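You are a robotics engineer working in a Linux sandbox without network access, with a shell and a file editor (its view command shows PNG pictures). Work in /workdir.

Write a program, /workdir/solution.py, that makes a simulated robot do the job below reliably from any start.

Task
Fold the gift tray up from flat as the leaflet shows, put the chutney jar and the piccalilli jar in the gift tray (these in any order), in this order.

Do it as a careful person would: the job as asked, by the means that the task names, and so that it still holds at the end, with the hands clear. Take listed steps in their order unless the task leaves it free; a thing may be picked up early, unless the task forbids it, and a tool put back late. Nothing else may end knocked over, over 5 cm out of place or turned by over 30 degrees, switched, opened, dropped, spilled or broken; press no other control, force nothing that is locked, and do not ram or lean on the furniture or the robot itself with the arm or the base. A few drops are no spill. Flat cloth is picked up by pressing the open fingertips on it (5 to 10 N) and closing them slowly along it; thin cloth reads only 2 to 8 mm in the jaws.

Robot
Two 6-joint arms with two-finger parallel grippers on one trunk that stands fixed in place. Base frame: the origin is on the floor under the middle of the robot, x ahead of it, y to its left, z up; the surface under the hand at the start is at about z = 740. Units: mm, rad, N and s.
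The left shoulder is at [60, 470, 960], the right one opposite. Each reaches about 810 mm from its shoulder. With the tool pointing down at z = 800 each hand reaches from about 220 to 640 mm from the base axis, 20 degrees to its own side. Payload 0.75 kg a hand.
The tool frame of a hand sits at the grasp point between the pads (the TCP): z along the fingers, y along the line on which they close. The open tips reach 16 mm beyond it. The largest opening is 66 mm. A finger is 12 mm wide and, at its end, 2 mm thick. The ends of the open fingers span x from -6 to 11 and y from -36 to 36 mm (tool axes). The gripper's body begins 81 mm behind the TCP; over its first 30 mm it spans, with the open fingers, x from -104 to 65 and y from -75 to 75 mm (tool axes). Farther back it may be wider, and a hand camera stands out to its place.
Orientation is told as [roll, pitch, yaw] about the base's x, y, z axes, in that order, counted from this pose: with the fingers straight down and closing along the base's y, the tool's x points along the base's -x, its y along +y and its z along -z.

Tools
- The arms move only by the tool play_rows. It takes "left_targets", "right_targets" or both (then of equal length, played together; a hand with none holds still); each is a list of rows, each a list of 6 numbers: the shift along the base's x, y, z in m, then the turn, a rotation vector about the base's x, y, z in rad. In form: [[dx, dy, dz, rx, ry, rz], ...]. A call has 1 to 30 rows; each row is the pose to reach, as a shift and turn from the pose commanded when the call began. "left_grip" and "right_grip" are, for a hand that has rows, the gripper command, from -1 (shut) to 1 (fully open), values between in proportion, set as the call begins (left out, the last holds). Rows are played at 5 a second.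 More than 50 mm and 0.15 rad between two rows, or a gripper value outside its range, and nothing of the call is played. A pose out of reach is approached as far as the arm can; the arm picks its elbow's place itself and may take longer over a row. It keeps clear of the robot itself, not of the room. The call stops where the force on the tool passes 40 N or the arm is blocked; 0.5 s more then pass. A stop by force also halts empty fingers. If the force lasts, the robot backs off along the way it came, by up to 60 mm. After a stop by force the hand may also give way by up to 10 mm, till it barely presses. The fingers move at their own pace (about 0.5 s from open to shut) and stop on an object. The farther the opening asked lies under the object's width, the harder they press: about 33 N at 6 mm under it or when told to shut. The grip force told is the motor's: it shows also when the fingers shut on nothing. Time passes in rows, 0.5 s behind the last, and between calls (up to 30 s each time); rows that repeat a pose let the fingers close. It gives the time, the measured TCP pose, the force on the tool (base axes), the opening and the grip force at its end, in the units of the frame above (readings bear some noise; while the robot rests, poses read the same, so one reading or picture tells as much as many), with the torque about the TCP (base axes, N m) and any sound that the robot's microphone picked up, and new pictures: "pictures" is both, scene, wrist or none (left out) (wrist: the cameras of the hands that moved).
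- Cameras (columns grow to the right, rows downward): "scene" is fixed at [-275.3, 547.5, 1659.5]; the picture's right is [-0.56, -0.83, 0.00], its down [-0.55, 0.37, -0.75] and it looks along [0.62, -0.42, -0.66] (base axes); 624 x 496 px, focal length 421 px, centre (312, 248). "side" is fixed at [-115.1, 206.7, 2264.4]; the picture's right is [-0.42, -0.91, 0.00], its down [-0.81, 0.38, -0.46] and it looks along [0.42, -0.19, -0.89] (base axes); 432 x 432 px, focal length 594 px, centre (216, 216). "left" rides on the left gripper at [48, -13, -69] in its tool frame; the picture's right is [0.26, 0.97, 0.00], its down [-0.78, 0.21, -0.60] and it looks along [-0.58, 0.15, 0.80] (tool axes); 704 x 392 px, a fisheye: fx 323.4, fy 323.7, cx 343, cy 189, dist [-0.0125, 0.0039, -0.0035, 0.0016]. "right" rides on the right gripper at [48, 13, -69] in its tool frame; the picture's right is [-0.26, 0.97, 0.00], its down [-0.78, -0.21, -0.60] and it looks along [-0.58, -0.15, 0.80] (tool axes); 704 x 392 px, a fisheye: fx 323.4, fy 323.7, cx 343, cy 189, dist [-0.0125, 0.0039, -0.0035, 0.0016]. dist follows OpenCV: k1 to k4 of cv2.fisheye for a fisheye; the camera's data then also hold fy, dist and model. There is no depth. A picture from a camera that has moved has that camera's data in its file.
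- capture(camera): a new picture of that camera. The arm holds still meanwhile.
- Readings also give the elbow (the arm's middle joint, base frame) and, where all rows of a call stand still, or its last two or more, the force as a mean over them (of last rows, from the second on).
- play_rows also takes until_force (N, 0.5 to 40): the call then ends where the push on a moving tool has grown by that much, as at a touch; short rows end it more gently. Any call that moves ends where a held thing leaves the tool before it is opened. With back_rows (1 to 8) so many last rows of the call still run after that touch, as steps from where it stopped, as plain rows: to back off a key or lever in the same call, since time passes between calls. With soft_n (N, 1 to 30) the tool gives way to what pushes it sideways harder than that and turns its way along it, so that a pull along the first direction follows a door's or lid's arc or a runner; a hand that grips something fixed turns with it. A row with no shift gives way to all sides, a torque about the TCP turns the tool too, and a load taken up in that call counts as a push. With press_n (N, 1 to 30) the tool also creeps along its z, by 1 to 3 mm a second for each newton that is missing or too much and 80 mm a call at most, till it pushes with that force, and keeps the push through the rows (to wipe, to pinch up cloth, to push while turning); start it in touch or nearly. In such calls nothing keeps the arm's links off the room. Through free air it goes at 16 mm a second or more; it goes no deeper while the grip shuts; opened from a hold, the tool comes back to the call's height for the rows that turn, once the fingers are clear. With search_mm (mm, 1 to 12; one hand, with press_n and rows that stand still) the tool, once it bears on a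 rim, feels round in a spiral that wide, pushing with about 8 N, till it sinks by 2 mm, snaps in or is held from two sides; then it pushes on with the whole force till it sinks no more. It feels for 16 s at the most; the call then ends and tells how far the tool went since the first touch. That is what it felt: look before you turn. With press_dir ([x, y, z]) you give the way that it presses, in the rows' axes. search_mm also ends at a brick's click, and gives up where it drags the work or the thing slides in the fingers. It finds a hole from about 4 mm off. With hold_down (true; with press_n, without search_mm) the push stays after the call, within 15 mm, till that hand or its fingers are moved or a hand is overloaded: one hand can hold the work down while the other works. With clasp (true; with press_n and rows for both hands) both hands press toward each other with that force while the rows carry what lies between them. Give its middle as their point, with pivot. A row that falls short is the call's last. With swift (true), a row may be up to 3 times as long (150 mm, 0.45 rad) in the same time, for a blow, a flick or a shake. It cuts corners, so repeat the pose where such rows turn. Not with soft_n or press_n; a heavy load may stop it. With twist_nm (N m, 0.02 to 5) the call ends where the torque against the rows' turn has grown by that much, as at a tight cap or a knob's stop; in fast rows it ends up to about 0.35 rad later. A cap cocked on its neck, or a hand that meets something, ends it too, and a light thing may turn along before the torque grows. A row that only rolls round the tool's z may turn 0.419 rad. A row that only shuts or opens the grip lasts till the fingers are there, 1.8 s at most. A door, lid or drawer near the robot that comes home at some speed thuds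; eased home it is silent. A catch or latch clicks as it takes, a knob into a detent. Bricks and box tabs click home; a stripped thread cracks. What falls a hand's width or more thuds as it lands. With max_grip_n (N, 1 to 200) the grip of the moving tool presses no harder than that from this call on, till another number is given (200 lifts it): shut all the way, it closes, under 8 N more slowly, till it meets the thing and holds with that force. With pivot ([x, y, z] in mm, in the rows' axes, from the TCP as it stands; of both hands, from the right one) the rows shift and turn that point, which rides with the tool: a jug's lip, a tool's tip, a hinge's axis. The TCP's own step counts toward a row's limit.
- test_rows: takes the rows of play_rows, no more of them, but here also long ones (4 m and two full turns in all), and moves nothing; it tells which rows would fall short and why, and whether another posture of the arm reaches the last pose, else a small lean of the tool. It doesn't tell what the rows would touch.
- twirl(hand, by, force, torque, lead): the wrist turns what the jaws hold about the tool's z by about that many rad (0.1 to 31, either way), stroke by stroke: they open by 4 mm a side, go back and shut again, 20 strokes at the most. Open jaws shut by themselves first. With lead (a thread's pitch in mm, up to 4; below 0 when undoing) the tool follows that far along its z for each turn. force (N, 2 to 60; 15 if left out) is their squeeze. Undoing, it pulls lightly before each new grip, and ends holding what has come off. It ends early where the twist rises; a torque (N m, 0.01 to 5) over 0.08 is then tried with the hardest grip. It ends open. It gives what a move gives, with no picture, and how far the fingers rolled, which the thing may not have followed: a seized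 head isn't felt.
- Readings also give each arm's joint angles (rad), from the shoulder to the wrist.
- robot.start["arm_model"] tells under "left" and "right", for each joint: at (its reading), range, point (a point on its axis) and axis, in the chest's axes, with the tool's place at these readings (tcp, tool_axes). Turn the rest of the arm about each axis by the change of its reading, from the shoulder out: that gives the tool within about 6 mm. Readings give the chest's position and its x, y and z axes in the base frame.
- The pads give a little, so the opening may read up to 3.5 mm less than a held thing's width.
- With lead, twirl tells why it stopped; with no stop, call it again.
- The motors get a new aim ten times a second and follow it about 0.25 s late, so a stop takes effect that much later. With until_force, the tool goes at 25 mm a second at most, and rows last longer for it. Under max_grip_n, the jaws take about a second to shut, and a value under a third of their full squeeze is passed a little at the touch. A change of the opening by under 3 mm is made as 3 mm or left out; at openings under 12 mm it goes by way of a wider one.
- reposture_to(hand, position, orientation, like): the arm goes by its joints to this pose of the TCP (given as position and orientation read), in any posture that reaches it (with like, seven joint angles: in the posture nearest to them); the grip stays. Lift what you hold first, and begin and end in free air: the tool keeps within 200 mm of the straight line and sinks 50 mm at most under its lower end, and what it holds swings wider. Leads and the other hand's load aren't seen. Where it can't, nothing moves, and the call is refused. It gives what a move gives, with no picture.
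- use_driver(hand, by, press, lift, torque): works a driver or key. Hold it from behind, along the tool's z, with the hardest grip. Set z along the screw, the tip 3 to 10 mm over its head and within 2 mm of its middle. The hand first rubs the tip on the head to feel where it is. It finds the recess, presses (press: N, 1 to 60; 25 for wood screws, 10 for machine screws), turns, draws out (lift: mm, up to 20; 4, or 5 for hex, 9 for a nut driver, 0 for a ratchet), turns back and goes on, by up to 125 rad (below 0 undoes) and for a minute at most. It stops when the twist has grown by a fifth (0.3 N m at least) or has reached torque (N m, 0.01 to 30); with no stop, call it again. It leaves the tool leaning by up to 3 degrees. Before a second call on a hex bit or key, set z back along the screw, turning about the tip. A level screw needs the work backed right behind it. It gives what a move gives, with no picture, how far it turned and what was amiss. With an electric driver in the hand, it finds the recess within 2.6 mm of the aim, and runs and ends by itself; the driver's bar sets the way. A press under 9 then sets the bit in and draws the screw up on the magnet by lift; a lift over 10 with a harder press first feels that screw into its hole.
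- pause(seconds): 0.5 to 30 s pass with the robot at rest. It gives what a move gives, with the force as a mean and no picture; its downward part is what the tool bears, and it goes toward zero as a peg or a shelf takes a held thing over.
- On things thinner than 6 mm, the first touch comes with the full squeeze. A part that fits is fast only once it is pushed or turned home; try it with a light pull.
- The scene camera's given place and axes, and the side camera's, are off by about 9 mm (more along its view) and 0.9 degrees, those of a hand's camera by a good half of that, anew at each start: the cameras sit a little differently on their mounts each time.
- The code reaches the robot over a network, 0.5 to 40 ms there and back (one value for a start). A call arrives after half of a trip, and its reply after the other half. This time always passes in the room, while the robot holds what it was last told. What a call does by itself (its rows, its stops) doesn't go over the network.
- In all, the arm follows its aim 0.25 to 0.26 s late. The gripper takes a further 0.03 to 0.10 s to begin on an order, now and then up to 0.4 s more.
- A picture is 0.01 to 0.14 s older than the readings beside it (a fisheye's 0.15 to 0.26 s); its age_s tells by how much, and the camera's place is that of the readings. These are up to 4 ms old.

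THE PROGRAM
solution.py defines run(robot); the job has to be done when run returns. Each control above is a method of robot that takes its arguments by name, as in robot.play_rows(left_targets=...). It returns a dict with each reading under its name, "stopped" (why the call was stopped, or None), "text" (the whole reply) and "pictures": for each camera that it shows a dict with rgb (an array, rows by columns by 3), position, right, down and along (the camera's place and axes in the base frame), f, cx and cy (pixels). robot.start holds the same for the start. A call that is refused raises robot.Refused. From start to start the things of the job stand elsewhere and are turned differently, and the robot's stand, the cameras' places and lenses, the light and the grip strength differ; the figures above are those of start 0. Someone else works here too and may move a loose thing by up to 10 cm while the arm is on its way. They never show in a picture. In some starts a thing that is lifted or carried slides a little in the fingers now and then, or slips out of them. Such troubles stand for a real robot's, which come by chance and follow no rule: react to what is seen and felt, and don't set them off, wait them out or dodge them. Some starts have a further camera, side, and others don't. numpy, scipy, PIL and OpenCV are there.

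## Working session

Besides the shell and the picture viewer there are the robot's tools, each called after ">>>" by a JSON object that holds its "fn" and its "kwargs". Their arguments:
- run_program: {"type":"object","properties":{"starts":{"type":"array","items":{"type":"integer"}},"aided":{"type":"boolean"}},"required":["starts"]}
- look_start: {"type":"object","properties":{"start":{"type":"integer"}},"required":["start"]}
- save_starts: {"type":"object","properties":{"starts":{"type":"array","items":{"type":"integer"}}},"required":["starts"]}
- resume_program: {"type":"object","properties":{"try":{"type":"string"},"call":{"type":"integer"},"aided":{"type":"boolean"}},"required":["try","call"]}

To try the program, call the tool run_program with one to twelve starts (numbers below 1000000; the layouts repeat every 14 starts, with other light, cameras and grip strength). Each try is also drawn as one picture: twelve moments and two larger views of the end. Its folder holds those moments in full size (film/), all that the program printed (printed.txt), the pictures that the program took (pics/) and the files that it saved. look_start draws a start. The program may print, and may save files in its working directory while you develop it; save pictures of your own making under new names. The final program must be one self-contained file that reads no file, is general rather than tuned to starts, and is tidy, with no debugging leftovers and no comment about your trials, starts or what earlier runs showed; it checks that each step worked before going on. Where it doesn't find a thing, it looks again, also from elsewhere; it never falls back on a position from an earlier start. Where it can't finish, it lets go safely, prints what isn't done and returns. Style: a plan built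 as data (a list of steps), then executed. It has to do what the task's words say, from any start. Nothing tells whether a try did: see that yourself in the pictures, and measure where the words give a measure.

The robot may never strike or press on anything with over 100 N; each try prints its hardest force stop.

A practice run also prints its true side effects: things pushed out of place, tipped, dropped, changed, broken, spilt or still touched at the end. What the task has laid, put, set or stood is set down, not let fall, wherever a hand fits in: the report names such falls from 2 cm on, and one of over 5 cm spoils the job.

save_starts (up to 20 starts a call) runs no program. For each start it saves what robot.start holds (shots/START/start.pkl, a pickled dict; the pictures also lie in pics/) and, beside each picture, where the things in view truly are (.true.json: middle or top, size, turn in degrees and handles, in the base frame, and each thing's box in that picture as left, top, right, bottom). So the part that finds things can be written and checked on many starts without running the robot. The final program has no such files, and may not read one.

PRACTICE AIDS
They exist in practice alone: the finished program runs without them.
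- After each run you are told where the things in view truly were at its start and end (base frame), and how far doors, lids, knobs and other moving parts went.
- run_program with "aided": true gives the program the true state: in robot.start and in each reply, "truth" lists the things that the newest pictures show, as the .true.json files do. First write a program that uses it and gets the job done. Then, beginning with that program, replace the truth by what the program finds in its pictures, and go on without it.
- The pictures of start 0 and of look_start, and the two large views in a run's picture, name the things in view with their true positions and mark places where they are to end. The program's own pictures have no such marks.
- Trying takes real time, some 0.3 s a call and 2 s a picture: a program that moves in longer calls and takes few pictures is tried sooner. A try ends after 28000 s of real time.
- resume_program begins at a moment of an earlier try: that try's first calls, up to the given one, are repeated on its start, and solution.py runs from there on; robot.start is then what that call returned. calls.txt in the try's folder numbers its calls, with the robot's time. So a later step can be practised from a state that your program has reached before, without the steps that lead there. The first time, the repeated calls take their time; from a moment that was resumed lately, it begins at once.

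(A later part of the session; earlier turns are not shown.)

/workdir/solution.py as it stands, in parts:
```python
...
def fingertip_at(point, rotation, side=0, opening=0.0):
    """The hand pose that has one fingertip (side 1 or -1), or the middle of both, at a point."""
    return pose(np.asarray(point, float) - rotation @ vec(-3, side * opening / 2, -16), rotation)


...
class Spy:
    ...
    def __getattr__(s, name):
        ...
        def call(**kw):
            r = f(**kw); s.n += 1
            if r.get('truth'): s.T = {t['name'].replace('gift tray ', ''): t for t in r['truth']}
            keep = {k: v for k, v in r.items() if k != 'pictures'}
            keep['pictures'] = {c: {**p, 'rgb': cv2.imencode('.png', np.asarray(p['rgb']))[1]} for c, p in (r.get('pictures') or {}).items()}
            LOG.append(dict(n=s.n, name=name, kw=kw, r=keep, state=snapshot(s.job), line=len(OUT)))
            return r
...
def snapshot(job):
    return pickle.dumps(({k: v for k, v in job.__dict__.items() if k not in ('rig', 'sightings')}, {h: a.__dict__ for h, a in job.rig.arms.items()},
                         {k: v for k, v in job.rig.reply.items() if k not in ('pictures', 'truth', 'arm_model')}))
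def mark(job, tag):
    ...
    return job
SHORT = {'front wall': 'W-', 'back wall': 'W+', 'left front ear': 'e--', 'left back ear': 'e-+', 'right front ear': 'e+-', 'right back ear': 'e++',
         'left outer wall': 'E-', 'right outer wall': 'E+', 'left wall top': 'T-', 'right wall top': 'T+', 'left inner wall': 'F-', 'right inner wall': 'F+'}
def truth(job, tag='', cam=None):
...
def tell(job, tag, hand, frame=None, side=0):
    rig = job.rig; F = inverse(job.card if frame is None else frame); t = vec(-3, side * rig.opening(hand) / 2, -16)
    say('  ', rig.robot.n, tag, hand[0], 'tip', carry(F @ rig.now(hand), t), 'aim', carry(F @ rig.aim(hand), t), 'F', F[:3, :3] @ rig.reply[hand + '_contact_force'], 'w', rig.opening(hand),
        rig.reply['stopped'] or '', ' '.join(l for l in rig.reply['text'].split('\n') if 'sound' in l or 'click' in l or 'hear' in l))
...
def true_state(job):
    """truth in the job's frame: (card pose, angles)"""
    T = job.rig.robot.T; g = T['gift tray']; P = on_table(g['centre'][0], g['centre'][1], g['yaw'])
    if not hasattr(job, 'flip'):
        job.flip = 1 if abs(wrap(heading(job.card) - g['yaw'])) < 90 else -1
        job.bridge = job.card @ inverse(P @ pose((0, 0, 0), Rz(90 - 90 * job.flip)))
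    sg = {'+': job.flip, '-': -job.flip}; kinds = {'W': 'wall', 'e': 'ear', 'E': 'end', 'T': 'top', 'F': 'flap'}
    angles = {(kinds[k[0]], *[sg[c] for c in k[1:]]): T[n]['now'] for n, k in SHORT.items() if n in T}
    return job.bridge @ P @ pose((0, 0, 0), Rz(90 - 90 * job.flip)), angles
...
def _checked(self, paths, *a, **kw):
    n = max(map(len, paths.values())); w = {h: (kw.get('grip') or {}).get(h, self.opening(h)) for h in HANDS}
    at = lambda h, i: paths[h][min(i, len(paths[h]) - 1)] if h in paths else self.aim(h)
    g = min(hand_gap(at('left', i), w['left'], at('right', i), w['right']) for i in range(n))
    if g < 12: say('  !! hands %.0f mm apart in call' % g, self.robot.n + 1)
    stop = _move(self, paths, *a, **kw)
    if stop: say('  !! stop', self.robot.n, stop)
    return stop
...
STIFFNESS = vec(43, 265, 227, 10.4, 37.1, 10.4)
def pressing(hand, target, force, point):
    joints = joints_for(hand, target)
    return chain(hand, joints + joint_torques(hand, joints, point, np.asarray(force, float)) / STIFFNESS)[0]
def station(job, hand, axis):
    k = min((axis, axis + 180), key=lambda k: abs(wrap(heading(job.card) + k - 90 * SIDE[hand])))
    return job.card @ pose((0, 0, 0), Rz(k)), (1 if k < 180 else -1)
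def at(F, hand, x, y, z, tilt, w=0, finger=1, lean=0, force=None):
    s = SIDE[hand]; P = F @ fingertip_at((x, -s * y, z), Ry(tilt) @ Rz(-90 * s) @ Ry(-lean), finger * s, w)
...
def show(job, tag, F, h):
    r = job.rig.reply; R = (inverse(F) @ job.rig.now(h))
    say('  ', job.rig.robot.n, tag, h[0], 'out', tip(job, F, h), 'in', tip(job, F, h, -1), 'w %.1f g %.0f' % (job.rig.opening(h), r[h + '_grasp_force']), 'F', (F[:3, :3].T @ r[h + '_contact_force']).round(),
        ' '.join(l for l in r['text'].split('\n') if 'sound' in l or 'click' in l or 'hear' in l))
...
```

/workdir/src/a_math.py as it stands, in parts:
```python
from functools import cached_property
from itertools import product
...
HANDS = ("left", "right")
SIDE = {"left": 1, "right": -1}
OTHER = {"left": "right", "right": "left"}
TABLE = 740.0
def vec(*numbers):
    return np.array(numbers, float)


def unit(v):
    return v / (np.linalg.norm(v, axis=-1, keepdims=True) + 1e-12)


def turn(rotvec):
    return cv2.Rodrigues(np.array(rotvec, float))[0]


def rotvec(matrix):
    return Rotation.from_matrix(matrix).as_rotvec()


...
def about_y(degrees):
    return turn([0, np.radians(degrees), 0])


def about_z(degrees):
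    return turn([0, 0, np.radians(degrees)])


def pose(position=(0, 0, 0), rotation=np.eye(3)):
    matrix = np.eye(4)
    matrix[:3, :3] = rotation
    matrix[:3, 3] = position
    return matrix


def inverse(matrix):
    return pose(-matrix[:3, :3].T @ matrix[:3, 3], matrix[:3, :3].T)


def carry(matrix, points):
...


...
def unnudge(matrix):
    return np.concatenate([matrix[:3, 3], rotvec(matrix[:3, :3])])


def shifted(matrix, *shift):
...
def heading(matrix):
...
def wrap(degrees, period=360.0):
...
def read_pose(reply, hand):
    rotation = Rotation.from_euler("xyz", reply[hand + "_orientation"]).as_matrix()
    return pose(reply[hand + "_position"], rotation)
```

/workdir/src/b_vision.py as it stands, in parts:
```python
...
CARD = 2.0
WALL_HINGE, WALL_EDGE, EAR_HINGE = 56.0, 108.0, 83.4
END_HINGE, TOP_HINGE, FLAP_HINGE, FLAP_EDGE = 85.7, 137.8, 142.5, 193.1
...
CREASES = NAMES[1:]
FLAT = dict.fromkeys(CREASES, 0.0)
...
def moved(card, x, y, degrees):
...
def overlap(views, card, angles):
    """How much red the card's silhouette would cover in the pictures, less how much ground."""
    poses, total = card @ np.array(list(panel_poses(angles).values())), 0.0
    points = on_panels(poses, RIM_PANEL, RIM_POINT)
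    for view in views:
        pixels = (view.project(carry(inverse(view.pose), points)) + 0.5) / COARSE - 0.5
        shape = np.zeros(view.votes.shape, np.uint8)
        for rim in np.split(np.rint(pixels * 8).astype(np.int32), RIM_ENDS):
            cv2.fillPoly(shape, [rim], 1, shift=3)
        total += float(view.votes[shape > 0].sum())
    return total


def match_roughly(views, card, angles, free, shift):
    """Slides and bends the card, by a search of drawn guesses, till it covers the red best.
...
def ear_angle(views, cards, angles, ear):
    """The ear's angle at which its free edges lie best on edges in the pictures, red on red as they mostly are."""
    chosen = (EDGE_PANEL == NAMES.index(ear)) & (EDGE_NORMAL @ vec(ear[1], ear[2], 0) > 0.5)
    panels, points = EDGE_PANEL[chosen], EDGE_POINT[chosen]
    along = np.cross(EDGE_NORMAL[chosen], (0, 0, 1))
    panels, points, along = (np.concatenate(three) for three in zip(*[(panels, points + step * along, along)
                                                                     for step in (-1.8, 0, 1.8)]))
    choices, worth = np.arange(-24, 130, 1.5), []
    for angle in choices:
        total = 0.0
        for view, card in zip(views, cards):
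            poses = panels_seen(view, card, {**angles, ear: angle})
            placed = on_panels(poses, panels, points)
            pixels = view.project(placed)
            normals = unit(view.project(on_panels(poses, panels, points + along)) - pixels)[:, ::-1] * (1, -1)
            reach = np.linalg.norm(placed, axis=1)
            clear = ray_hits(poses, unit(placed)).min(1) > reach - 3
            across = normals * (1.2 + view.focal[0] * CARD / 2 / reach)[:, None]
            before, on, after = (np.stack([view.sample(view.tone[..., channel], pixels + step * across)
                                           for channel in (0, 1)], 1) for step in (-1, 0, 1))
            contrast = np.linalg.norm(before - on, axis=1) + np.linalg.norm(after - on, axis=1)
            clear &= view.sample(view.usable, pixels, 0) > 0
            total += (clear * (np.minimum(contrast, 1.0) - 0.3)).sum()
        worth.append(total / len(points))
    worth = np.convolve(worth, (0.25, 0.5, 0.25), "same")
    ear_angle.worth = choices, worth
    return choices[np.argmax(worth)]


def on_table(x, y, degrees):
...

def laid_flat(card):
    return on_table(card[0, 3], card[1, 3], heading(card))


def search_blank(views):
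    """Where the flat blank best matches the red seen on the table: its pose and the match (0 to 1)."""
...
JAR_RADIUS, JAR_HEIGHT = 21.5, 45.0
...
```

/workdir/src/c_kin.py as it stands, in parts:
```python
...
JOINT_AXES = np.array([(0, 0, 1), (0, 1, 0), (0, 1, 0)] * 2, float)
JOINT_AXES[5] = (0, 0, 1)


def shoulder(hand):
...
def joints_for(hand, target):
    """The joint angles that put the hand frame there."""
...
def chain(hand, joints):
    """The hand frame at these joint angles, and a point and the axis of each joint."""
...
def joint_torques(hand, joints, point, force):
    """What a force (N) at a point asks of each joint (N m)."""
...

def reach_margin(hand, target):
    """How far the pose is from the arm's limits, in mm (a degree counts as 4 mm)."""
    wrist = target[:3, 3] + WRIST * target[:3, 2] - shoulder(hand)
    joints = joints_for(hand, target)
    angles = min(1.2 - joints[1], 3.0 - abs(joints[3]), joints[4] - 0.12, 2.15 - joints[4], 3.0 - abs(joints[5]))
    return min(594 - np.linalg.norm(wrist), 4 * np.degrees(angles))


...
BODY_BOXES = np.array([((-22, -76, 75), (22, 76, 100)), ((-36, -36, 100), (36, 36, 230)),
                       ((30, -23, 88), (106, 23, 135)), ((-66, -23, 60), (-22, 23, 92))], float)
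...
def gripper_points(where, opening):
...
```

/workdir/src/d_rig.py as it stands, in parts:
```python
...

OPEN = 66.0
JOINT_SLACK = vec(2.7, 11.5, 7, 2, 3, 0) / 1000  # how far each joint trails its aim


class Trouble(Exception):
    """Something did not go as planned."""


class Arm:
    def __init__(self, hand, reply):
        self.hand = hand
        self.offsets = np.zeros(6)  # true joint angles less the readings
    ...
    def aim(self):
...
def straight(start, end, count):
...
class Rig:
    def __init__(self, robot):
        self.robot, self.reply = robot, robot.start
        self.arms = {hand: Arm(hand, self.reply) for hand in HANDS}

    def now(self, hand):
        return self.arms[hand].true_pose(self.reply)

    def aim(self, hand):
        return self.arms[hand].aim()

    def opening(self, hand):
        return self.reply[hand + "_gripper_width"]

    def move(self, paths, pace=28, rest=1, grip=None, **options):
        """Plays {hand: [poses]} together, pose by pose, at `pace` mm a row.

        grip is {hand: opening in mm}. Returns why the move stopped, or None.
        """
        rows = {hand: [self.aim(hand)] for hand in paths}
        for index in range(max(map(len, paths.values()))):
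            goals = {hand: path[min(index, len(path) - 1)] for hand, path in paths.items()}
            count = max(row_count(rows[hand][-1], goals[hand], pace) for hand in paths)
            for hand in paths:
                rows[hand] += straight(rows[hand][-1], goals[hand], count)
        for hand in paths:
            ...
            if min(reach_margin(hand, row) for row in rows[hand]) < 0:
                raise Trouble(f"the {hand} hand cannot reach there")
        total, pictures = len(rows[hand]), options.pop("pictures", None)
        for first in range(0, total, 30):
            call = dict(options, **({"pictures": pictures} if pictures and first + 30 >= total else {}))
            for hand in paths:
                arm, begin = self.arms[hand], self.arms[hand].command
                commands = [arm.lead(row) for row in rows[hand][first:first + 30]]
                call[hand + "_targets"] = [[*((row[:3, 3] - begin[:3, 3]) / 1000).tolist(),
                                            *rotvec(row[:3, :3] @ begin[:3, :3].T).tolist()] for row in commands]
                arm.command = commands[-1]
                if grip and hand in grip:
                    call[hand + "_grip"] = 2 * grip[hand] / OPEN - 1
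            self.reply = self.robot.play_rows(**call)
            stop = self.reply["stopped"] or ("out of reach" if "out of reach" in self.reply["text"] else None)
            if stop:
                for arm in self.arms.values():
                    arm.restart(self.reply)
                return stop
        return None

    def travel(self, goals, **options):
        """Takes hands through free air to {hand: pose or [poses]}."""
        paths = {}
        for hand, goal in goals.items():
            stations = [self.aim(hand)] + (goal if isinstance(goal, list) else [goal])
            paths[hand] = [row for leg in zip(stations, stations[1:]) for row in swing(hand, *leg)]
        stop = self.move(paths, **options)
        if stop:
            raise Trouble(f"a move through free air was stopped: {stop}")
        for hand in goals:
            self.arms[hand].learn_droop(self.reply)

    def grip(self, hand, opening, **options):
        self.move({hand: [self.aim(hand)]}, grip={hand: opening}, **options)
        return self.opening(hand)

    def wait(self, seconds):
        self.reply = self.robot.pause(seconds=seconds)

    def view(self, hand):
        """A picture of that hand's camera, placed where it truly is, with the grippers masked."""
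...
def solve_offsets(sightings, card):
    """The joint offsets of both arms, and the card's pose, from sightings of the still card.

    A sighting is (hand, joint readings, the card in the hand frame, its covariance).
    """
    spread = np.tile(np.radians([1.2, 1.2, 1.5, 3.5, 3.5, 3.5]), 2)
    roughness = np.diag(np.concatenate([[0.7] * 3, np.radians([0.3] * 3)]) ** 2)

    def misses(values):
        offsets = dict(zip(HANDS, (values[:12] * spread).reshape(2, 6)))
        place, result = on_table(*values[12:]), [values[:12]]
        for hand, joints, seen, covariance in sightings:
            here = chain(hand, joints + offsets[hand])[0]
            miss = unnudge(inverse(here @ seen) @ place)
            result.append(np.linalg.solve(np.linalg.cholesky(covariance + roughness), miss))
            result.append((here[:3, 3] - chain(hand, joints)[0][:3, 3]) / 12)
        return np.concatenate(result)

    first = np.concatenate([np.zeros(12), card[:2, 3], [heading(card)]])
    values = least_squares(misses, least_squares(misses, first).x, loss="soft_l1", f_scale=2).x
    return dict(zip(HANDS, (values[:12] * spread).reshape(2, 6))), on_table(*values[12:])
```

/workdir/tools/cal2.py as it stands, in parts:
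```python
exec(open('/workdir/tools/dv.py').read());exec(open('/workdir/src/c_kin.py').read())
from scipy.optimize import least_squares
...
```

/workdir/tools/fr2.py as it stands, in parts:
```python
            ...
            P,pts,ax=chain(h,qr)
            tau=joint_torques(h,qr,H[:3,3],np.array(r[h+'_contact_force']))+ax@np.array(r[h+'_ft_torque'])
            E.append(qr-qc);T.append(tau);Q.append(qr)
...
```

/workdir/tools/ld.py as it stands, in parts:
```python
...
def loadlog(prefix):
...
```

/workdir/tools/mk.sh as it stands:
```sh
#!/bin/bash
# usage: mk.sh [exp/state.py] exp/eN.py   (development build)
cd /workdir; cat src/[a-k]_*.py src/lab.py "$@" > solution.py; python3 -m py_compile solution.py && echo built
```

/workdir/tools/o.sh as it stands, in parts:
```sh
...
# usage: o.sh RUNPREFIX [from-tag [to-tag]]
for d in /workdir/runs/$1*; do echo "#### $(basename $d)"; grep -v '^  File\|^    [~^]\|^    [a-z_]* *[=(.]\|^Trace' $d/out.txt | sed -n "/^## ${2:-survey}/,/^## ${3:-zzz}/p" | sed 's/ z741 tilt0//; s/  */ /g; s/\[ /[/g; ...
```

```bash
cd /workdir && grep -n "mark(job, 'pinch \|'hard'" runs/030_start9/solution.py | cut -c1-250; sed -n '/^## squared/,$p' runs/030_start9/out.txt | sed 's/ z741 tilt0//; s/  */ /g; s/\[ /[/g; s/ \]/]/g' | tail -32 | cut -c1-170; head -8 runs/032_start9/out.txt | cut -c1-200; python3 - <<'E'
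exec(open('/workdir/tools/ld.py').read())
L=loadlog('032_start9'); print([e['r']['heard'] for e in L if 'heard' in e['r']])
E
```

```text
947:    rig.move({hand: [L(87, 19, 0, 7)]}, grip={hand: 0}, max_grip_n=14, rest=5); show(job, 'pinch', F, hand); peek(job, 'pinched'); mark(job, 'pinch ' + hand)
948:    rig.grip(hand, 0, max_grip_n=200, rest=3); show(job, 'hard', F, hand); peek(job, 'pinched')
## rolled right call 223 t=372
 T 227 held [378.7 -0.] 90 e--=89 e-+=88 e+-=92 e++=93 E-=42 F-=62 F+=14 T-=55 W-=87 W+=87
 fit left 80 0.95 [-0.7 -2.5 1.4 0.2 0.2 0.1]
 holder [-29. -27.9 1.7] [5. 8. 20.]
 229 low l out [208.6 25.8 5.5] in [159.3 26.9 49.5] w 66.1 g 0 F [3. 4. 2.] 
 230 lifted l out [109.3 27.3 85.6] in [59.8 28.5 129.4] w 66.1 g 0 F [4. 4. 1.] 
 T 231 lifted [378.7 -1.] 90 e--=89 e-+=88 e+-=92 e++=93 E-=42 E+=63 F-=62 F+=26 T-=55 T+=8 W-=87 W+=87
 T 233 back [378.7 -1.] 90 e--=89 e-+=88 e+-=92 e++=93 E-=42 E+=28 F-=62 F+=16 T-=55 W-=87 W+=87
 fit left 39 0.59 [-0.6 -4. 1.6 -0.1 0.1 0.1]
 T 236 push [378.7 -1.] 90 e--=89 e-+=88 e+-=92 e++=93 E-=42 E+=91 F-=62 F+=40 T-=55 T+=38 W-=87 W+=87
 237 close l out [96.3 27.3 42.6] in [59.4 27.8 57.6] w 39.9 g 0 F [5. 4. 3.] 
 T 238 w 40 [378.7 -1.] 90 e--=89 e-+=88 e+-=92 e++=93 E-=42 E+=91 F-=62 F+=41 T-=55 T+=48 W-=87 W+=87
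 239 close l out [89.1 27.1 43.7] in [58.4 27.4 52.] w 31.8 g 0 F [5. 6. 3.] 
 T 240 w 32 [378.7 -1.] 90 e--=89 e-+=88 e+-=92 e++=93 E-=42 E+=90 F-=62 F+=42 T-=55 T+=58 W-=87 W+=87
 241 close l out [89.4 26.7 37.7] in [57.6 27. 39.2] w 31.8 g 0 F [5. 5. 2.] 
 T 242 w 31 [378.7 -1.] 90 e--=89 e-+=88 e+-=92 e++=93 E-=42 E+=90 F-=62 F+=40 T-=55 T+=82 W-=87 W+=87
 243 close l out [88.5 26.8 26.6] in [59.5 26.9 26.4] w 29.0 g 0 F [5. 5. 2.] 
 T 244 w 30 [378.7 -1.] 90 e--=89 e-+=88 e+-=92 e++=92 E-=42 E+=90 F-=62 F+=38 T-=55 T+=101 W-=87 W+=87
 245 close l out [90.5 26.6 16.6] in [68.1 26.7 16.6] w 22.4 g 1 F [-2. -2. 2.] 
 T 246 w 22 [378.7 -2.] 90 e--=89 e-+=87 e+-=91 e++=91 E-=42 E+=90 F-=62 F+=58 T-=55 T+=103 W-=87 W+=87
 !! stop 247 stopped in row 2 (left hand): the held thing left the tool; the commanded pose is now the measured one
 248 close l out [88.4 26. 18.6] in [74.1 26. 18.4] w 14.3 g 1 F [-4. -4. -3.] 
 T 249 w 14 [378.7 -1.] 90 e--=89 e-+=87 e+-=90 e++=90 E-=42 E+=89 F-=62 F+=89 T-=55 T+=80 W-=87 W+=87
 250 pinch l out [86.5 28.3 19.2] in [80.9 28.2 19.1] w 5.6 g 15 F [-2. -2. -0.] 
 T 251 pinched [379.7 -2.] 89 e--=89 e-+=87 e+-=90 e++=90 E-=42 E+=90 F-=62 F+=107 T-=55 T+=73 W-=87 W+=87
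## pinch left call 251 t=401
 252 hard l out [86.2 28.3 19.4] in [81. 28.2 19.3] w 5.2 g 30 F [-1. -0. 0.] 
 T 253 pinched [379.7 -2.] 89 e--=89 e-+=87 e+-=90 e++=90 E-=42 E+=90 F-=62 F+=107 T-=55 T+=73 W-=87 W+=87
 T 255 opened [379.7 -1.] 90 e--=89 e-+=87 e+-=89 e++=89 E-=41 E+=89 F-=62 F+=92 T-=55 T+=74 W-=87 W+=87
 T 260 rolled [379.7 -2.] 90 e--=89 e-+=87 e+-=89 e++=89 E-=41 E+=51 F-=58 F+=58 T-=52 T+=54 W-=87 W+=87
 fit left 74 0.67 [1.2 0.1 0.5 0. 0.1 -0.4]
## rolled left call 260 t=414
253 n 5 [89.8, 73.2, 107.1] w 5.9 g 6.9 [ 0. -1.  0.] [84.  30.9 19.5] []
255 down [90.3, 88.5, 92.1] w 6.3 g 4.5 [0. 2. 9.] [82.5 32.5 14.1] ['heard: click, click']
257 open [89.5, 88.3, 92.0] w 12.2 g 0.2 [-1.  1.  2.] [81.1 27.1  8.4] []
260 n 9 [89.9, 88.7, 91.9] w 5.9 g 9.1 [-2.  1. -0.] [82.2 26.  21. ] []
262 down [90.2, 88.7, 91.8] w 5.9 g 9.6 [-1.  1. 13.] [79.6 29.7 16.4] []
264 open [89.5, 88.6, 91.8] w 11.9 g 0.0 [0. 1. 2.] [81.7 28.   9.6] []
267 n 14 [89.5, 88.6, 91.9] w 5.6 g 15.3 [ 3. -3.  0.] [81.5 25.5 19.9] []
269 down [90.4, 88.6, 91.9] w 5.9 g 15.5 [-3.  2. 15.] [78.3 28.9 18.5] []
['click, click']
```

```bash
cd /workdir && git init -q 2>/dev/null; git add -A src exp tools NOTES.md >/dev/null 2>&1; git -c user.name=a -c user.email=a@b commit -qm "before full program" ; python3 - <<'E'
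s=open('src/b_vision.py').read()
s=s.replace('''    ear_angle.worth = choices, worth
    return choices[np.argmax(worth)]
''','''    return choices[np.argmax(worth)] if worth.max() > 0.3 else None
''').replace('''"""The ear's angle at which its free edges lie best on edges in the pictures, red on red as they mostly are."""''','''"""The angle at which the ear's rim lies on an edge in the pictures, be it red on red; None if it does at none."""''')
s=s.replace('''def laid_flat(card):
    return on_table(card[0, 3], card[1, 3], heading(card))


''','')
open('src/b_vision.py','w').write(s)

k=open('src/c_kin.py').read()
k=k.replace('''def reach_margin(''','''def pressing(hand, target, force, point):
    """The pose to aim at so that the springy joints push with that force where the point meets something."""
    joints = joints_for(hand, target)
    return chain(hand, joints + joint_torques(hand, joints, point, np.array(force, float)) / JOINT_STIFFNESS)[0]


def reach_margin(''')
k=k.replace("JOINT_AXES[5] = (0, 0, 1)\n","JOINT_AXES[5] = (0, 0, 1)\nJOINT_STIFFNESS = vec(43, 265, 227, 10.4, 37.1, 10.4)  # N m a radian\n")
open('src/c_kin.py','w').write(k)

d=open('src/d_rig.py').read()
d=d.replace('''    """Something did not go as planned."""
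''','''    """Something did not go as planned."""


class Slipped(Trouble):
    """What a hand held has left it."""
''')
d=d.replace('''        self.arms = {hand: Arm(hand, self.reply) for hand in HANDS}
''','''        self.arms = {hand: Arm(hand, self.reply) for hand in HANDS}
        self.clicks = 0

    def note(self, reply):
        self.reply = reply
        self.clicks += str(reply.get("heard")).count("click")
''')
d=d.replace("grip is {hand: opening in mm}. Returns why the move stopped, or None.","grip is {hand: opening in mm}. A move that is stopped raises Trouble.")
d=d.replace("self.reply = self.robot.play_rows(**call)","self.note(self.robot.play_rows(**call))")
d=d.replace('''                return stop
        return None
''','''                raise (Slipped if "left the tool" in stop else Trouble)(stop)
''')
d=d.replace('''        stop = self.move(paths, **options)
        if stop:
            raise Trouble(f"a move through free air was stopped: {stop}")
''','''        self.move(paths, **options)
''')
d=d.replace("self.reply = self.robot.pause(seconds=seconds)","self.note(self.robot.pause(seconds=seconds))")
d=d.replace('''    def grip(self, hand, opening, **options):
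        self.move({hand: [self.aim(hand)]}, grip={hand: opening}, **options)
        return self.opening(hand)
''','''    def grip(self, hand, opening, force=FULL_GRIP, rest=2):
        self.move({hand: [self.aim(hand)]}, grip={hand: opening}, max_grip_n=force, rest=rest)
        return self.opening(hand)

    def rise(self, hands, height=75):
        """Takes the push off the hands, and lifts them straight up."""
        self.move({hand: [shifted(self.now(hand), 0, 0, z) for z in (0, 15, height)] for hand in hands}, pace=20, rest=0)
''')
d=d.replace("OPEN = 66.0\n","OPEN = 66.0\nFULL_GRIP = 200\n")
d=d.replace('''    """The joint offsets of both arms, and the card's pose, from sightings of the still card.
''','''    """The joint offsets of both arms, the card's pose, and how ill they fit, from sightings of the still card.
''')
d=d.replace('''    return dict(zip(HANDS, (values[:12] * spread).reshape(2, 6))), on_table(*values[12:])''','''    return (dict(zip(HANDS, (values[:12] * spread).reshape(2, 6))), on_table(*values[12:]),
            np.sqrt(np.mean(misses(values) ** 2)))''')
open('src/d_rig.py','w').write(d)
E
cat > src/e_job.py <<'E'


# ----------------------------------------------------------------------------
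# What is known of the tray and the jars, and looking at the tray
# ----------------------------------------------------------------------------

BOTH_OPEN = dict.fromkeys(HANDS, OPEN)

# Where the hands go to look at the tray, one after another till it is found: x, y to the hand's side, z, yaw.
LOOKOUTS = ((375, 165, 905, -65), (400, 200, 950, -50), (400, 230, 1020, -90), (290, 170, 1000, -25))

# Further looks at the flat blank, to bring each joint into play: shift from the blank, z, yaw, tilt, roll.
STANCES = ((-10, 130, 850, -60, 15, 0), (0, 110, 835, -85, 40, 0), (-40, 115, 835, -90, 45, 90))


def mirrored(hand, x, y, z, yaw, tilt=0):
    """A pose given for the left hand, or its mirror image for the right one."""
    return pose((x, y * SIDE[hand], z), about_z(yaw * SIDE[hand]) @ about_y(-tilt))


class Job:
    def __init__(self, robot):
        self.rig = Rig(robot)
        self.card, self.angles = None, dict(FLAT)
        self.shift = 5.0  # how far the card may have moved since it was last seen
        self.doubts = {}  # how far creases may be off their angles
        self.tabs_home = {1: 0, -1: 0}
        self.jars = []

    def expect(self, angles, spread):
        self.angles.update(angles)
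        self.doubts.update(dict.fromkeys(angles, spread))

    def look(self, hands):
        """Matches the card to those hands' pictures. Returns whether it was seen."""
        views = [self.rig.view(hand) for hand in hands]
        card, angles = match_roughly(views, self.card, self.angles, self.doubts, self.shift)
        free = {**{name: 2.5 for name in CREASES if abs(angles[name]) > 3}, **self.doubts}
        fit = Fit(views, card, angles, free, 4.0)
        if fit.count < 40 * len(views) or fit.share < 0.6:
            return False
        self.card, self.angles, self.shift = fit.card, fit.angles, 5.0
        self.doubts = {name: doubt for name, doubt in fit.doubt.items() if doubt > 3}
        for ear in [name for name in self.doubts if name[0] == "ear" and len(views) > 1]:
            angle = ear_angle(views, fit.cards, fit.angles, ear)
            if angle is not None:
                self.angles[ear] = angle
                del self.doubts[ear]
        return True

    def check(self, hand):
        """A last look before that hand sets to work."""
        if not self.look([hand]):
            raise Trouble("the tray is not as it was last seen")

    def inspect(self):
        """Looks at the tray with both hands; where it is not found, more widely and from elsewhere."""
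        for lookout in LOOKOUTS:
            self.rig.travel({hand: mirrored(hand, *lookout) for hand in HANDS},
                            grip=BOTH_OPEN, max_grip_n=FULL_GRIP, pictures="wrist")
            for shift in (self.shift, 25.0, 60.0):
                self.shift = shift
                if self.look(HANDS):
                    return
            self.doubts = {name: 2 * self.doubts.get(name, 5) for name in CREASES if abs(self.angles[name]) > 3}
        raise Trouble("the tray is not in sight")


def survey(job):
    """Finds the flat blank and, from several looks at it, the offsets of the arms' joint readings."""
    rig = job.rig
    for lookout in LOOKOUTS[1:]:
        rig.travel({hand: mirrored(hand, *lookout) for hand in HANDS}, grip=BOTH_OPEN, pictures="wrist")
        card, match = search_blank([rig.view(hand) for hand in HANDS])
        if match > 0.45:
            break
    else:
        raise Trouble("the flat tray is not in sight")
    x, y = np.clip(card[:2, 3], (380, -50), (420, 50))
    sightings = []
    for stance in (None, *STANCES):
        if stance:
            dx, dy, z, yaw, tilt, roll = stance
            rig.travel({hand: shifted(mirrored(hand, dx, dy, z, yaw, tilt), x, y, 0) @ pose(rotation=about_z(roll * s))
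                        for hand, s in SIDE.items()}, pictures="wrist")
        for hand in HANDS:
            fit = Fit([rig.view(hand)], card, FLAT, {}, 0.01, (25, 25, 15, 4, 4, 6), (40, 25, 15, 8, 5, 3, 2))
            if fit.count >= 50 and fit.share > 0.7:
                sightings.append((hand, joints_for(hand, read_pose(rig.reply, hand)),
                                  inverse(rig.now(hand)) @ fit.cards[0], fit.covariance))
        offsets, card, misfit = solve_offsets(sightings, card)
        for hand in HANDS:
            rig.arms[hand].offsets = offsets[hand]
    if misfit > 1.5 or any(sum(sighting[0] == hand for sighting in sightings) < 3 for hand in HANDS):
        raise Trouble("the looks at the flat tray do not agree")
    job.card = card
E
cat > src/f_fold.py <<'E'


# ----------------------------------------------------------------------------
# Folding. The left hand works on the wall or end that faces left, the right
# hand on the one that faces right, while the other hand holds the floor down.
# ----------------------------------------------------------------------------

WALLS_PLACE = (370.0, 0.0, 0.0)  # x, y and heading of the card while its long walls are raised
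ENDS_PLACE = (380.0, 0.0, 90.0)  # and from then on
NO_FORCE = (0, 0, 0)


def fingertip_at(point, rotation, side=0, opening=0.0):
    """The hand pose that has one fingertip (side 1 or -1), or the middle of both, at a point."""
    return pose(np.asarray(point, float) - rotation @ vec(-3, side * opening / 2, -16), rotation)


class Station:
    """The wall or end that a hand works on.

    Its x runs from the card's middle out through that wall or end, its y away from the
    robot, its z up from the table. The jaws close along x, and a tilt leans the hand outward.
    """

    def __init__(self, job, hand, kind):
        self.job, self.hand, self.side = job, hand, SIDE[hand]
        quarter = 90 if kind == "wall" else 0
        self.sign = 1 if abs(wrap(heading(job.card) + quarter - 90 * self.side)) <= 90 else -1
        self.facing = quarter + 90 - 90 * self.sign

    def outer(self, x, y, z, tilt, opening=0.0, force=NO_FORCE):
        """The pose that has the outer fingertip there, pushing with that force."""
        return self._pose(self.hand, (x, y, z), tilt, opening, force)

    def inner(self, x, y, z, tilt, opening, force=NO_FORCE):
        return self._pose(self.hand, (x, y, z), tilt, -opening, force)

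    def holder(self, x, y, z, push=0.0):
        """The pose that has the other hand's shut fingertips there, leaning out of the way."""
        return self._pose(OTHER[self.hand], (x, y, z), -18, 0.0, (0, 0, -push))

    def _pose(self, hand, point, tilt, opening, force):
        frame, mirror = moved(self.job.card, 0, 0, self.facing), vec(1, -self.side, 1)
        target = frame @ fingertip_at(point * mirror, about_y(tilt) @ about_z(-90 * self.side), self.side, opening)
        return pressing(hand, target, frame[:3, :3] @ (force * mirror), carry(frame, point * mirror))

    def wall(self, y):
        """Seen from an end: the long wall on that side."""
        return "wall", -self.sign * self.side * y

    def ear(self, y):
        return "ear", self.sign, self.wall(y)[1]

    def end_angles(self, *angles):
        return {(kind, self.sign): angle for kind, angle in zip(("end", "top", "flap"), angles)}

    def hold(self, x, y, look_from):
        """The other hand presses the floor down at x, y; then this one takes a last look."""
        rig, other = self.job.rig, OTHER[self.hand]
        rig.travel({other: self.holder(x, y, 85), self.hand: look_from}, grip={other: 0, self.hand: OPEN})
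        rig.move({other: [self.holder(x, y, 14)]}, rest=0)
        rig.move({other: [self.holder(x, y, CARD), self.holder(x, y, CARD, 15)]}, pace=6)
        self.job.check(self.hand)

    def over_end(self):
        return self.outer(150, -45, 110, 25, OPEN)


def aside(hand):
    return mirrored(hand, 380, 200, 900, -85, 25)


def in_place(job, place, distance=12, degrees=6):
    return (np.linalg.norm(job.card[:2, 3] - place[:2]) < distance
            and abs(wrap(heading(job.card) - place[2], 180)) < degrees)


def bring_tray(job, place):
    """Moves the tray toward the place: by a wall if one stands, else sliding it under the fingertips."""
    walls = [job.angles["wall", sign] for sign in (1, -1)]
    if max(walls) > 65:
        carry_tray(job, place)
    else:
        slide_blank(job, place, flat=max(walls) < 6)


def slide_blank(job, place, flat):
    """One stroke. Two hands far apart can also turn the blank; one hand in its middle only shifts it."""
    rig, start, push = job.rig, job.card[:2, 3], 8.0
    shift, spin = place[:2] - start, np.clip(wrap(place[2] - heading(job.card), 180), -48, 48)
    hands, apart = HANDS, 88

    def spot(hand, share):
        across = apart * SIDE[hand] * about_z(90 + spin * (share - 0.5))[:2, 0]
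        return np.append(start + shift * share + across, TABLE + CARD)

    def tips(hand, share, lift=0, force=NO_FORCE):
        target = fingertip_at(spot(hand, share) + (0, 0, lift), about_z(-60 * SIDE[hand]) @ about_y(-18))
        return pressing(hand, target, force, spot(hand, share))

    def pull(hand, share):
        return 0.4 * push * unit(spot(hand, share + 0.01) - spot(hand, share)) - (0, 0, push)

    shares = np.linspace(0, 1, 7)
    if not flat or min(reach_margin(hand, tips(hand, share)) for hand in hands for share in shares) < 6:
        hands, apart, spin = ["left" if start[1] > 0 else "right"], 0, 0
    rig.travel({hand: [tips(hand, 0, 60), tips(hand, 0, 12)] if hand in hands else aside(hand) for hand in HANDS},
               grip=dict.fromkeys(hands, 0))
    job.shift = 25.0
    rig.move({hand: [tips(hand, 0), tips(hand, 0, 0, (0, 0, -push))] for hand in hands}, pace=8, rest=0)
    rig.move({hand: [tips(hand, share, 0, pull(hand, share)) for share in shares] for hand in hands}, pace=14)
    job.card, job.shift = on_table(*place[:2], heading(job.card) + spin), 12.0
    rig.rise(hands, 40)


def carry_tray(job, place):
    """Takes the tray by the middle of a standing wall and moves it just over the table."""
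    rig = job.rig

    def way(hand, sign, lean, half_turn):
        angle = np.radians(job.angles["wall", sign])
        spot = vec(WALL_HINGE + 30 * np.cos(angle), 0, 25)
        grasp = pose(rotation=about_z(90 * sign)) @ fingertip_at(spot, about_z(-90 * SIDE[hand]) @ about_y(lean))
        goal = on_table(*place[:2], place[2] + half_turn)
        return [card @ grasp for card in [job.card] + straight(job.card, goal, 8)], goal

    def ease(choice):
        poses, goal = way(*choice)
        return (min(25, *(reach_margin(choice[0], shifted(at, 0, 0, z)) for at in poses for z in (0, 60)))
                - 0.3 * abs(choice[2]) - 0.1 * abs(wrap(heading(goal) - heading(job.card))))

    standing = [sign for sign in (1, -1) if job.angles["wall", sign] > 65]
    choice = max(product(HANDS, standing, (0, 20, -20), (0, 180)), key=ease)
    hand = choice[0]
    rig.travel({hand: shifted(way(*choice)[0][0], 0, 0, 60), OTHER[hand]: aside(OTHER[hand])}, grip={hand: 44})
    poses, goal = way(*choice)
    rig.move({hand: [poses[0]]}, pace=15)
    rig.grip(hand, 0, rest=3)
    job.shift = 60.0
    rig.move({hand: [shifted(at, 0, 0, 3) for at in poses[1:]] + poses[-1:]}, pace=15, rest=2)
    job.card, job.shift = goal, 8.0
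    rig.grip(hand, 30, rest=1)
    rig.rise([hand], 65)


def crack_crease(job, hand, kind):
    """Gives a flat wall or flap its first bend, so that a fingertip can get under it.

    The inner fingertip presses the card down, the outer one takes its edge, and the hand rocks
    inward. A small first bite leaves the edge off the table, which makes the second one secure.
    """
    rig, station, push = job.rig, Station(job, hand, kind), 15.0
    edge, y = (WALL_EDGE, -50) if kind == "wall" else (FLAP_EDGE - 1, 0)

    def at(tilt, opening, force=0.0, z=CARD):
        return station.inner(edge + 2.5 - OPEN, y, z, tilt, opening, (0, 0, -force))

    rig.travel({hand: [at(0, OPEN, z=70), at(2, OPEN, z=25)], OTHER[hand]: aside(OTHER[hand])},
               grip={hand: OPEN}, max_grip_n=FULL_GRIP)
    job.check(hand)
    rig.move({hand: [at(2, OPEN, z=20), at(2, OPEN), at(2, OPEN, push)]}, pace=7)
    job.expect({(kind, station.sign): 12}, 8)
    job.shift = 12.0
    for rock in (13, 36):
        rig.move({hand: [at(2, 64, push), at(2, 62, push), at(2, 61, push), at(3.5, 61, push)]},
                 grip={hand: 46}, max_grip_n=10, rest=2)
        bite = rig.opening(hand)
        tilt = min((t for t in range(-rock, -10, 2) if reach_margin(hand, at(t, bite, push)) > 4), default=-10)
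        rig.move({hand: [at(t, bite, push + t / 12) for t in (1, -2, -7, tilt)]})
        bite = rig.opening(hand)
        loose = min(bite + 4, OPEN)
        if bite < 48 or rock > 20:
            break
        rig.move({hand: [at(tilt, loose, push - 5), at(2, loose, push - 5), at(2, loose, push)]},
                 grip={hand: loose}, rest=0)
    rig.move({hand: [at(tilt, bite), at(tilt + 5, bite, z=8), at(tilt + 10, bite, z=25), at(-5, bite, z=70)]},
             grip={hand: loose}, pace=15, rest=0)


def edge_lifted(job, hand, kind):
    return job.angles[kind, Station(job, hand, kind).sign] > 10.5


def raise_wall(job, hand):
    """Gets a fingertip under the long wall and holds it bent well past upright, for it springs back."""
    rig, station = job.rig, Station(job, hand, "wall")
    wall, bend = ("wall", station.sign), 140
    station.hold(0, -42, station.outer(125, -30, 85, 30, OPEN))

    def at(radius, degrees, load=0.0):
        cos, sin = np.cos(np.radians(degrees)), np.sin(np.radians(degrees))
        force = load * (0.08 + degrees / 152) * vec(-sin, 0, cos)
        return station.outer(WALL_HINGE + radius * cos, 42, 1 + radius * sin, 50, 34, force)

    rig.travel({hand: [at(100, 50), at(82, 25)]}, grip={hand: 34}, rest=0)
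    rig.move({hand: [at(68, 15), at(64, 3.5)]}, pace=12)
    job.expect({wall: 55}, 25)
    rig.move({hand: [at(44, 6)] + [at(42, degrees, 5) for degrees in (15, 30, 50, 70, 90, 110, 125, bend)]},
             pace=10, rest=2)
    job.expect({("ear", end, station.sign): -8 for end in (1, -1)}, 6)
    rig.wait(20)
    rig.move({hand: [at(44, 110, 2), at(50, 85), at(65, 65), at(110, 60)]}, pace=15, rest=0)
    rig.rise([OTHER[hand]])


def wall_stands(job, hand):
    return job.angles["wall", Station(job, hand, "wall").sign] > 83


def open_ears(job, hand):
    station = Station(job, hand, "end")
    return [y for y in (1, -1) if job.angles[station.ear(y)] < 84]


def fold_ears(job, hand):
    """Sweeps the ears of an end in with the shut fingertips, while the other hand props their wall."""
    rig, station, other = job.rig, Station(job, hand, "end"), OTHER[hand]
    rig.travel({other: station.holder(-28, 0, 85), hand: station.over_end()}, grip={other: 0, hand: OPEN})
    job.check(hand)
    for y in open_ears(job, hand):
        def arc(degrees):
            return station.outer(EAR_HINGE + 42 * np.cos(np.radians(degrees)),
                                 y * (59 - 42 * np.sin(np.radians(degrees))), 25, 35)

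        rig.travel({hand: [station.outer(118, 88 * y, z, 35) for z in (75, 25)],
                    other: [station.holder(-28, 0, z) for z in (40, 14)]}, grip={hand: 0})
        rig.move({other: [station.holder(-28, 37 * y, *down) for down in ((10,), (CARD,), (CARD, 14))]}, pace=9)
        job.expect({station.ear(y): 45}, 35)
        job.expect({station.wall(y): 81}, 6)
        rig.move({hand: [arc(degrees) for degrees in (-20, 0, 20, 40, 60, 80, 100, 120, 135, 150)]}, pace=15, rest=2)
        rig.wait(8)
        job.expect({station.ear(y): 90}, 20)
        rig.move({hand: [arc(120), arc(90), arc(60), station.outer(115, 20 * y, 75, 35)]}, pace=20, rest=0)
        rig.move({other: [station.holder(-28, *at) for at in ((37 * y, CARD), (35 * y, 12), (0, 16))]}, pace=15, rest=0)
    rig.rise([other])


def square_walls(job, hand):
    """Nudges the long walls upright again. They stay, and so keep the ears' corners low under the end's top."""
    rig, station = job.rig, Station(job, hand, "end")
    station.hold(-28, 0, station.over_end())
    for y in (1, -1):
        rig.travel({hand: [station.outer(45, 85 * y, z, 35) for z in (80, 42)]}, grip={hand: 0}, rest=0)
        job.expect({station.wall(y): 86}, 5)
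        rig.move({hand: [station.outer(45, 63 * y, 42, 35)]}, pace=10, rest=2)
        rig.move({hand: [station.outer(45, 75 * y, z, 35) for z in (45, 80)]}, rest=0)
    rig.rise([OTHER[hand]])


def walls_square(job, least=84.5):
    return min(job.angles["wall", sign] for sign in (1, -1)) > least


END_Y = 28  # where along an end the fingers work: over one of its tabs


def lift_end(job, hand):
    """Lifts the end by its flap, so that both fingers fit under it afterwards."""
    rig, station = job.rig, Station(job, hand, "end")
    station.hold(-28, -25, station.over_end())

    def path(*spots):
        return [station.outer(x, END_Y, z, 42, OPEN) for x, z in spots]

    rig.travel({hand: path((215, 70))}, rest=0)
    rig.move({hand: path((212, 20), (208, 5))}, pace=15)
    job.expect({("end", station.sign): 22}, 12)
    rig.move({hand: path((178, 6), (172, 28), (156, 57), (134, 77), (108, 87))}, pace=12)
    rig.move({hand: path((134, 77), (165, 55), (215, 40), (220, 90))}, pace=22, rest=0)
    rig.rise([OTHER[hand]])


def end_lifted(job, hand):
    return job.angles["end", Station(job, hand, "end").sign] > 15


def close_end(job, hand):
    """Rolls the end over the ears, squeezes it flat and slides its tabs down into their slots.

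    The inner finger takes the flap up, over and down; the outer one backs the end's outside.
    """
    rig, station = job.rig, Station(job, hand, "end")
    station.hold(-28, -25, station.over_end())

    def at(x, z, tilt, opening=50):
        return station.inner(x, END_Y, z, tilt, opening)

    def squeeze(target, opening, **options):
        try:
            rig.move({hand: [target]}, grip={hand: opening}, **options)
        except Slipped:  # the flap gave way between the jaws
            rig.move({hand: [target]}, grip={hand: opening}, **options)

    rig.travel({hand: [at(200, 115, 40), at(195, 52, 45)]}, grip={hand: 50}, rest=0)
    job.expect(station.end_angles(55, 45, 50), 20)
    clicks = rig.clicks
    rig.move({hand: [at(*spot) for spot in ((168, 54, 45), (149, 71, 42), (127, 85, 35), (104, 90, 30),
                                            (84, 86, 25), (69, 76, 25), (60, 63, 25))]}, pace=12, rest=0)
    for spot in ((59, 57, 22, 40), (58, 52, 15, 32), (58, 40, 3, 31), (59, 28, 0, 30), (66, 21, 0, 22), (74, 19, 0, 14)):
        squeeze(at(*spot), spot[3], pace=8)
    for force in (5, 9, 14):
        squeeze(station.outer(83.5, END_Y, 19, 0), 0, max_grip_n=FULL_GRIP, rest=4)
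        rig.grip(hand, 0, force, rest=4)
        squeeze(station.outer(83.5, END_Y, 7, 0), 0, pace=4, rest=2)
        rig.grip(hand, 12)
        if rig.clicks - clicks + job.tabs_home[station.sign] >= 2:
            break
    job.tabs_home[station.sign] += rig.clicks - clicks
    if job.tabs_home[station.sign]:
        job.expect(station.end_angles(90, 89, 91), 3)
    rig.grip(hand, 22, rest=1)
    rig.rise(HANDS, 90)


def end_closed(job, hand):
    sign = Station(job, hand, "end").sign
    return job.tabs_home[sign] > 0 and job.angles["end", sign] > 82
E
cat > src/g_jars.py <<'E'


# ----------------------------------------------------------------------------
# The jars. They are numbered from left to right as they are first found.
# ----------------------------------------------------------------------------

# Where the hands go to look for jars, one after another: x, y to the hand's side, z, yaw.
JAR_LOOKOUTS = ((400, 470, 1010, -85), (265, 330, 1000, 0), (470, 330, 1000, 55),
                (400, 200, 1000, -50), (430, 330, 1010, -160), (300, 150, 1000, -10))
TABLE_AREA = (195, -620), (780, 620)
PLATFORM = (195, 835)  # the robot's own top reaches over the table to this x, up to this z
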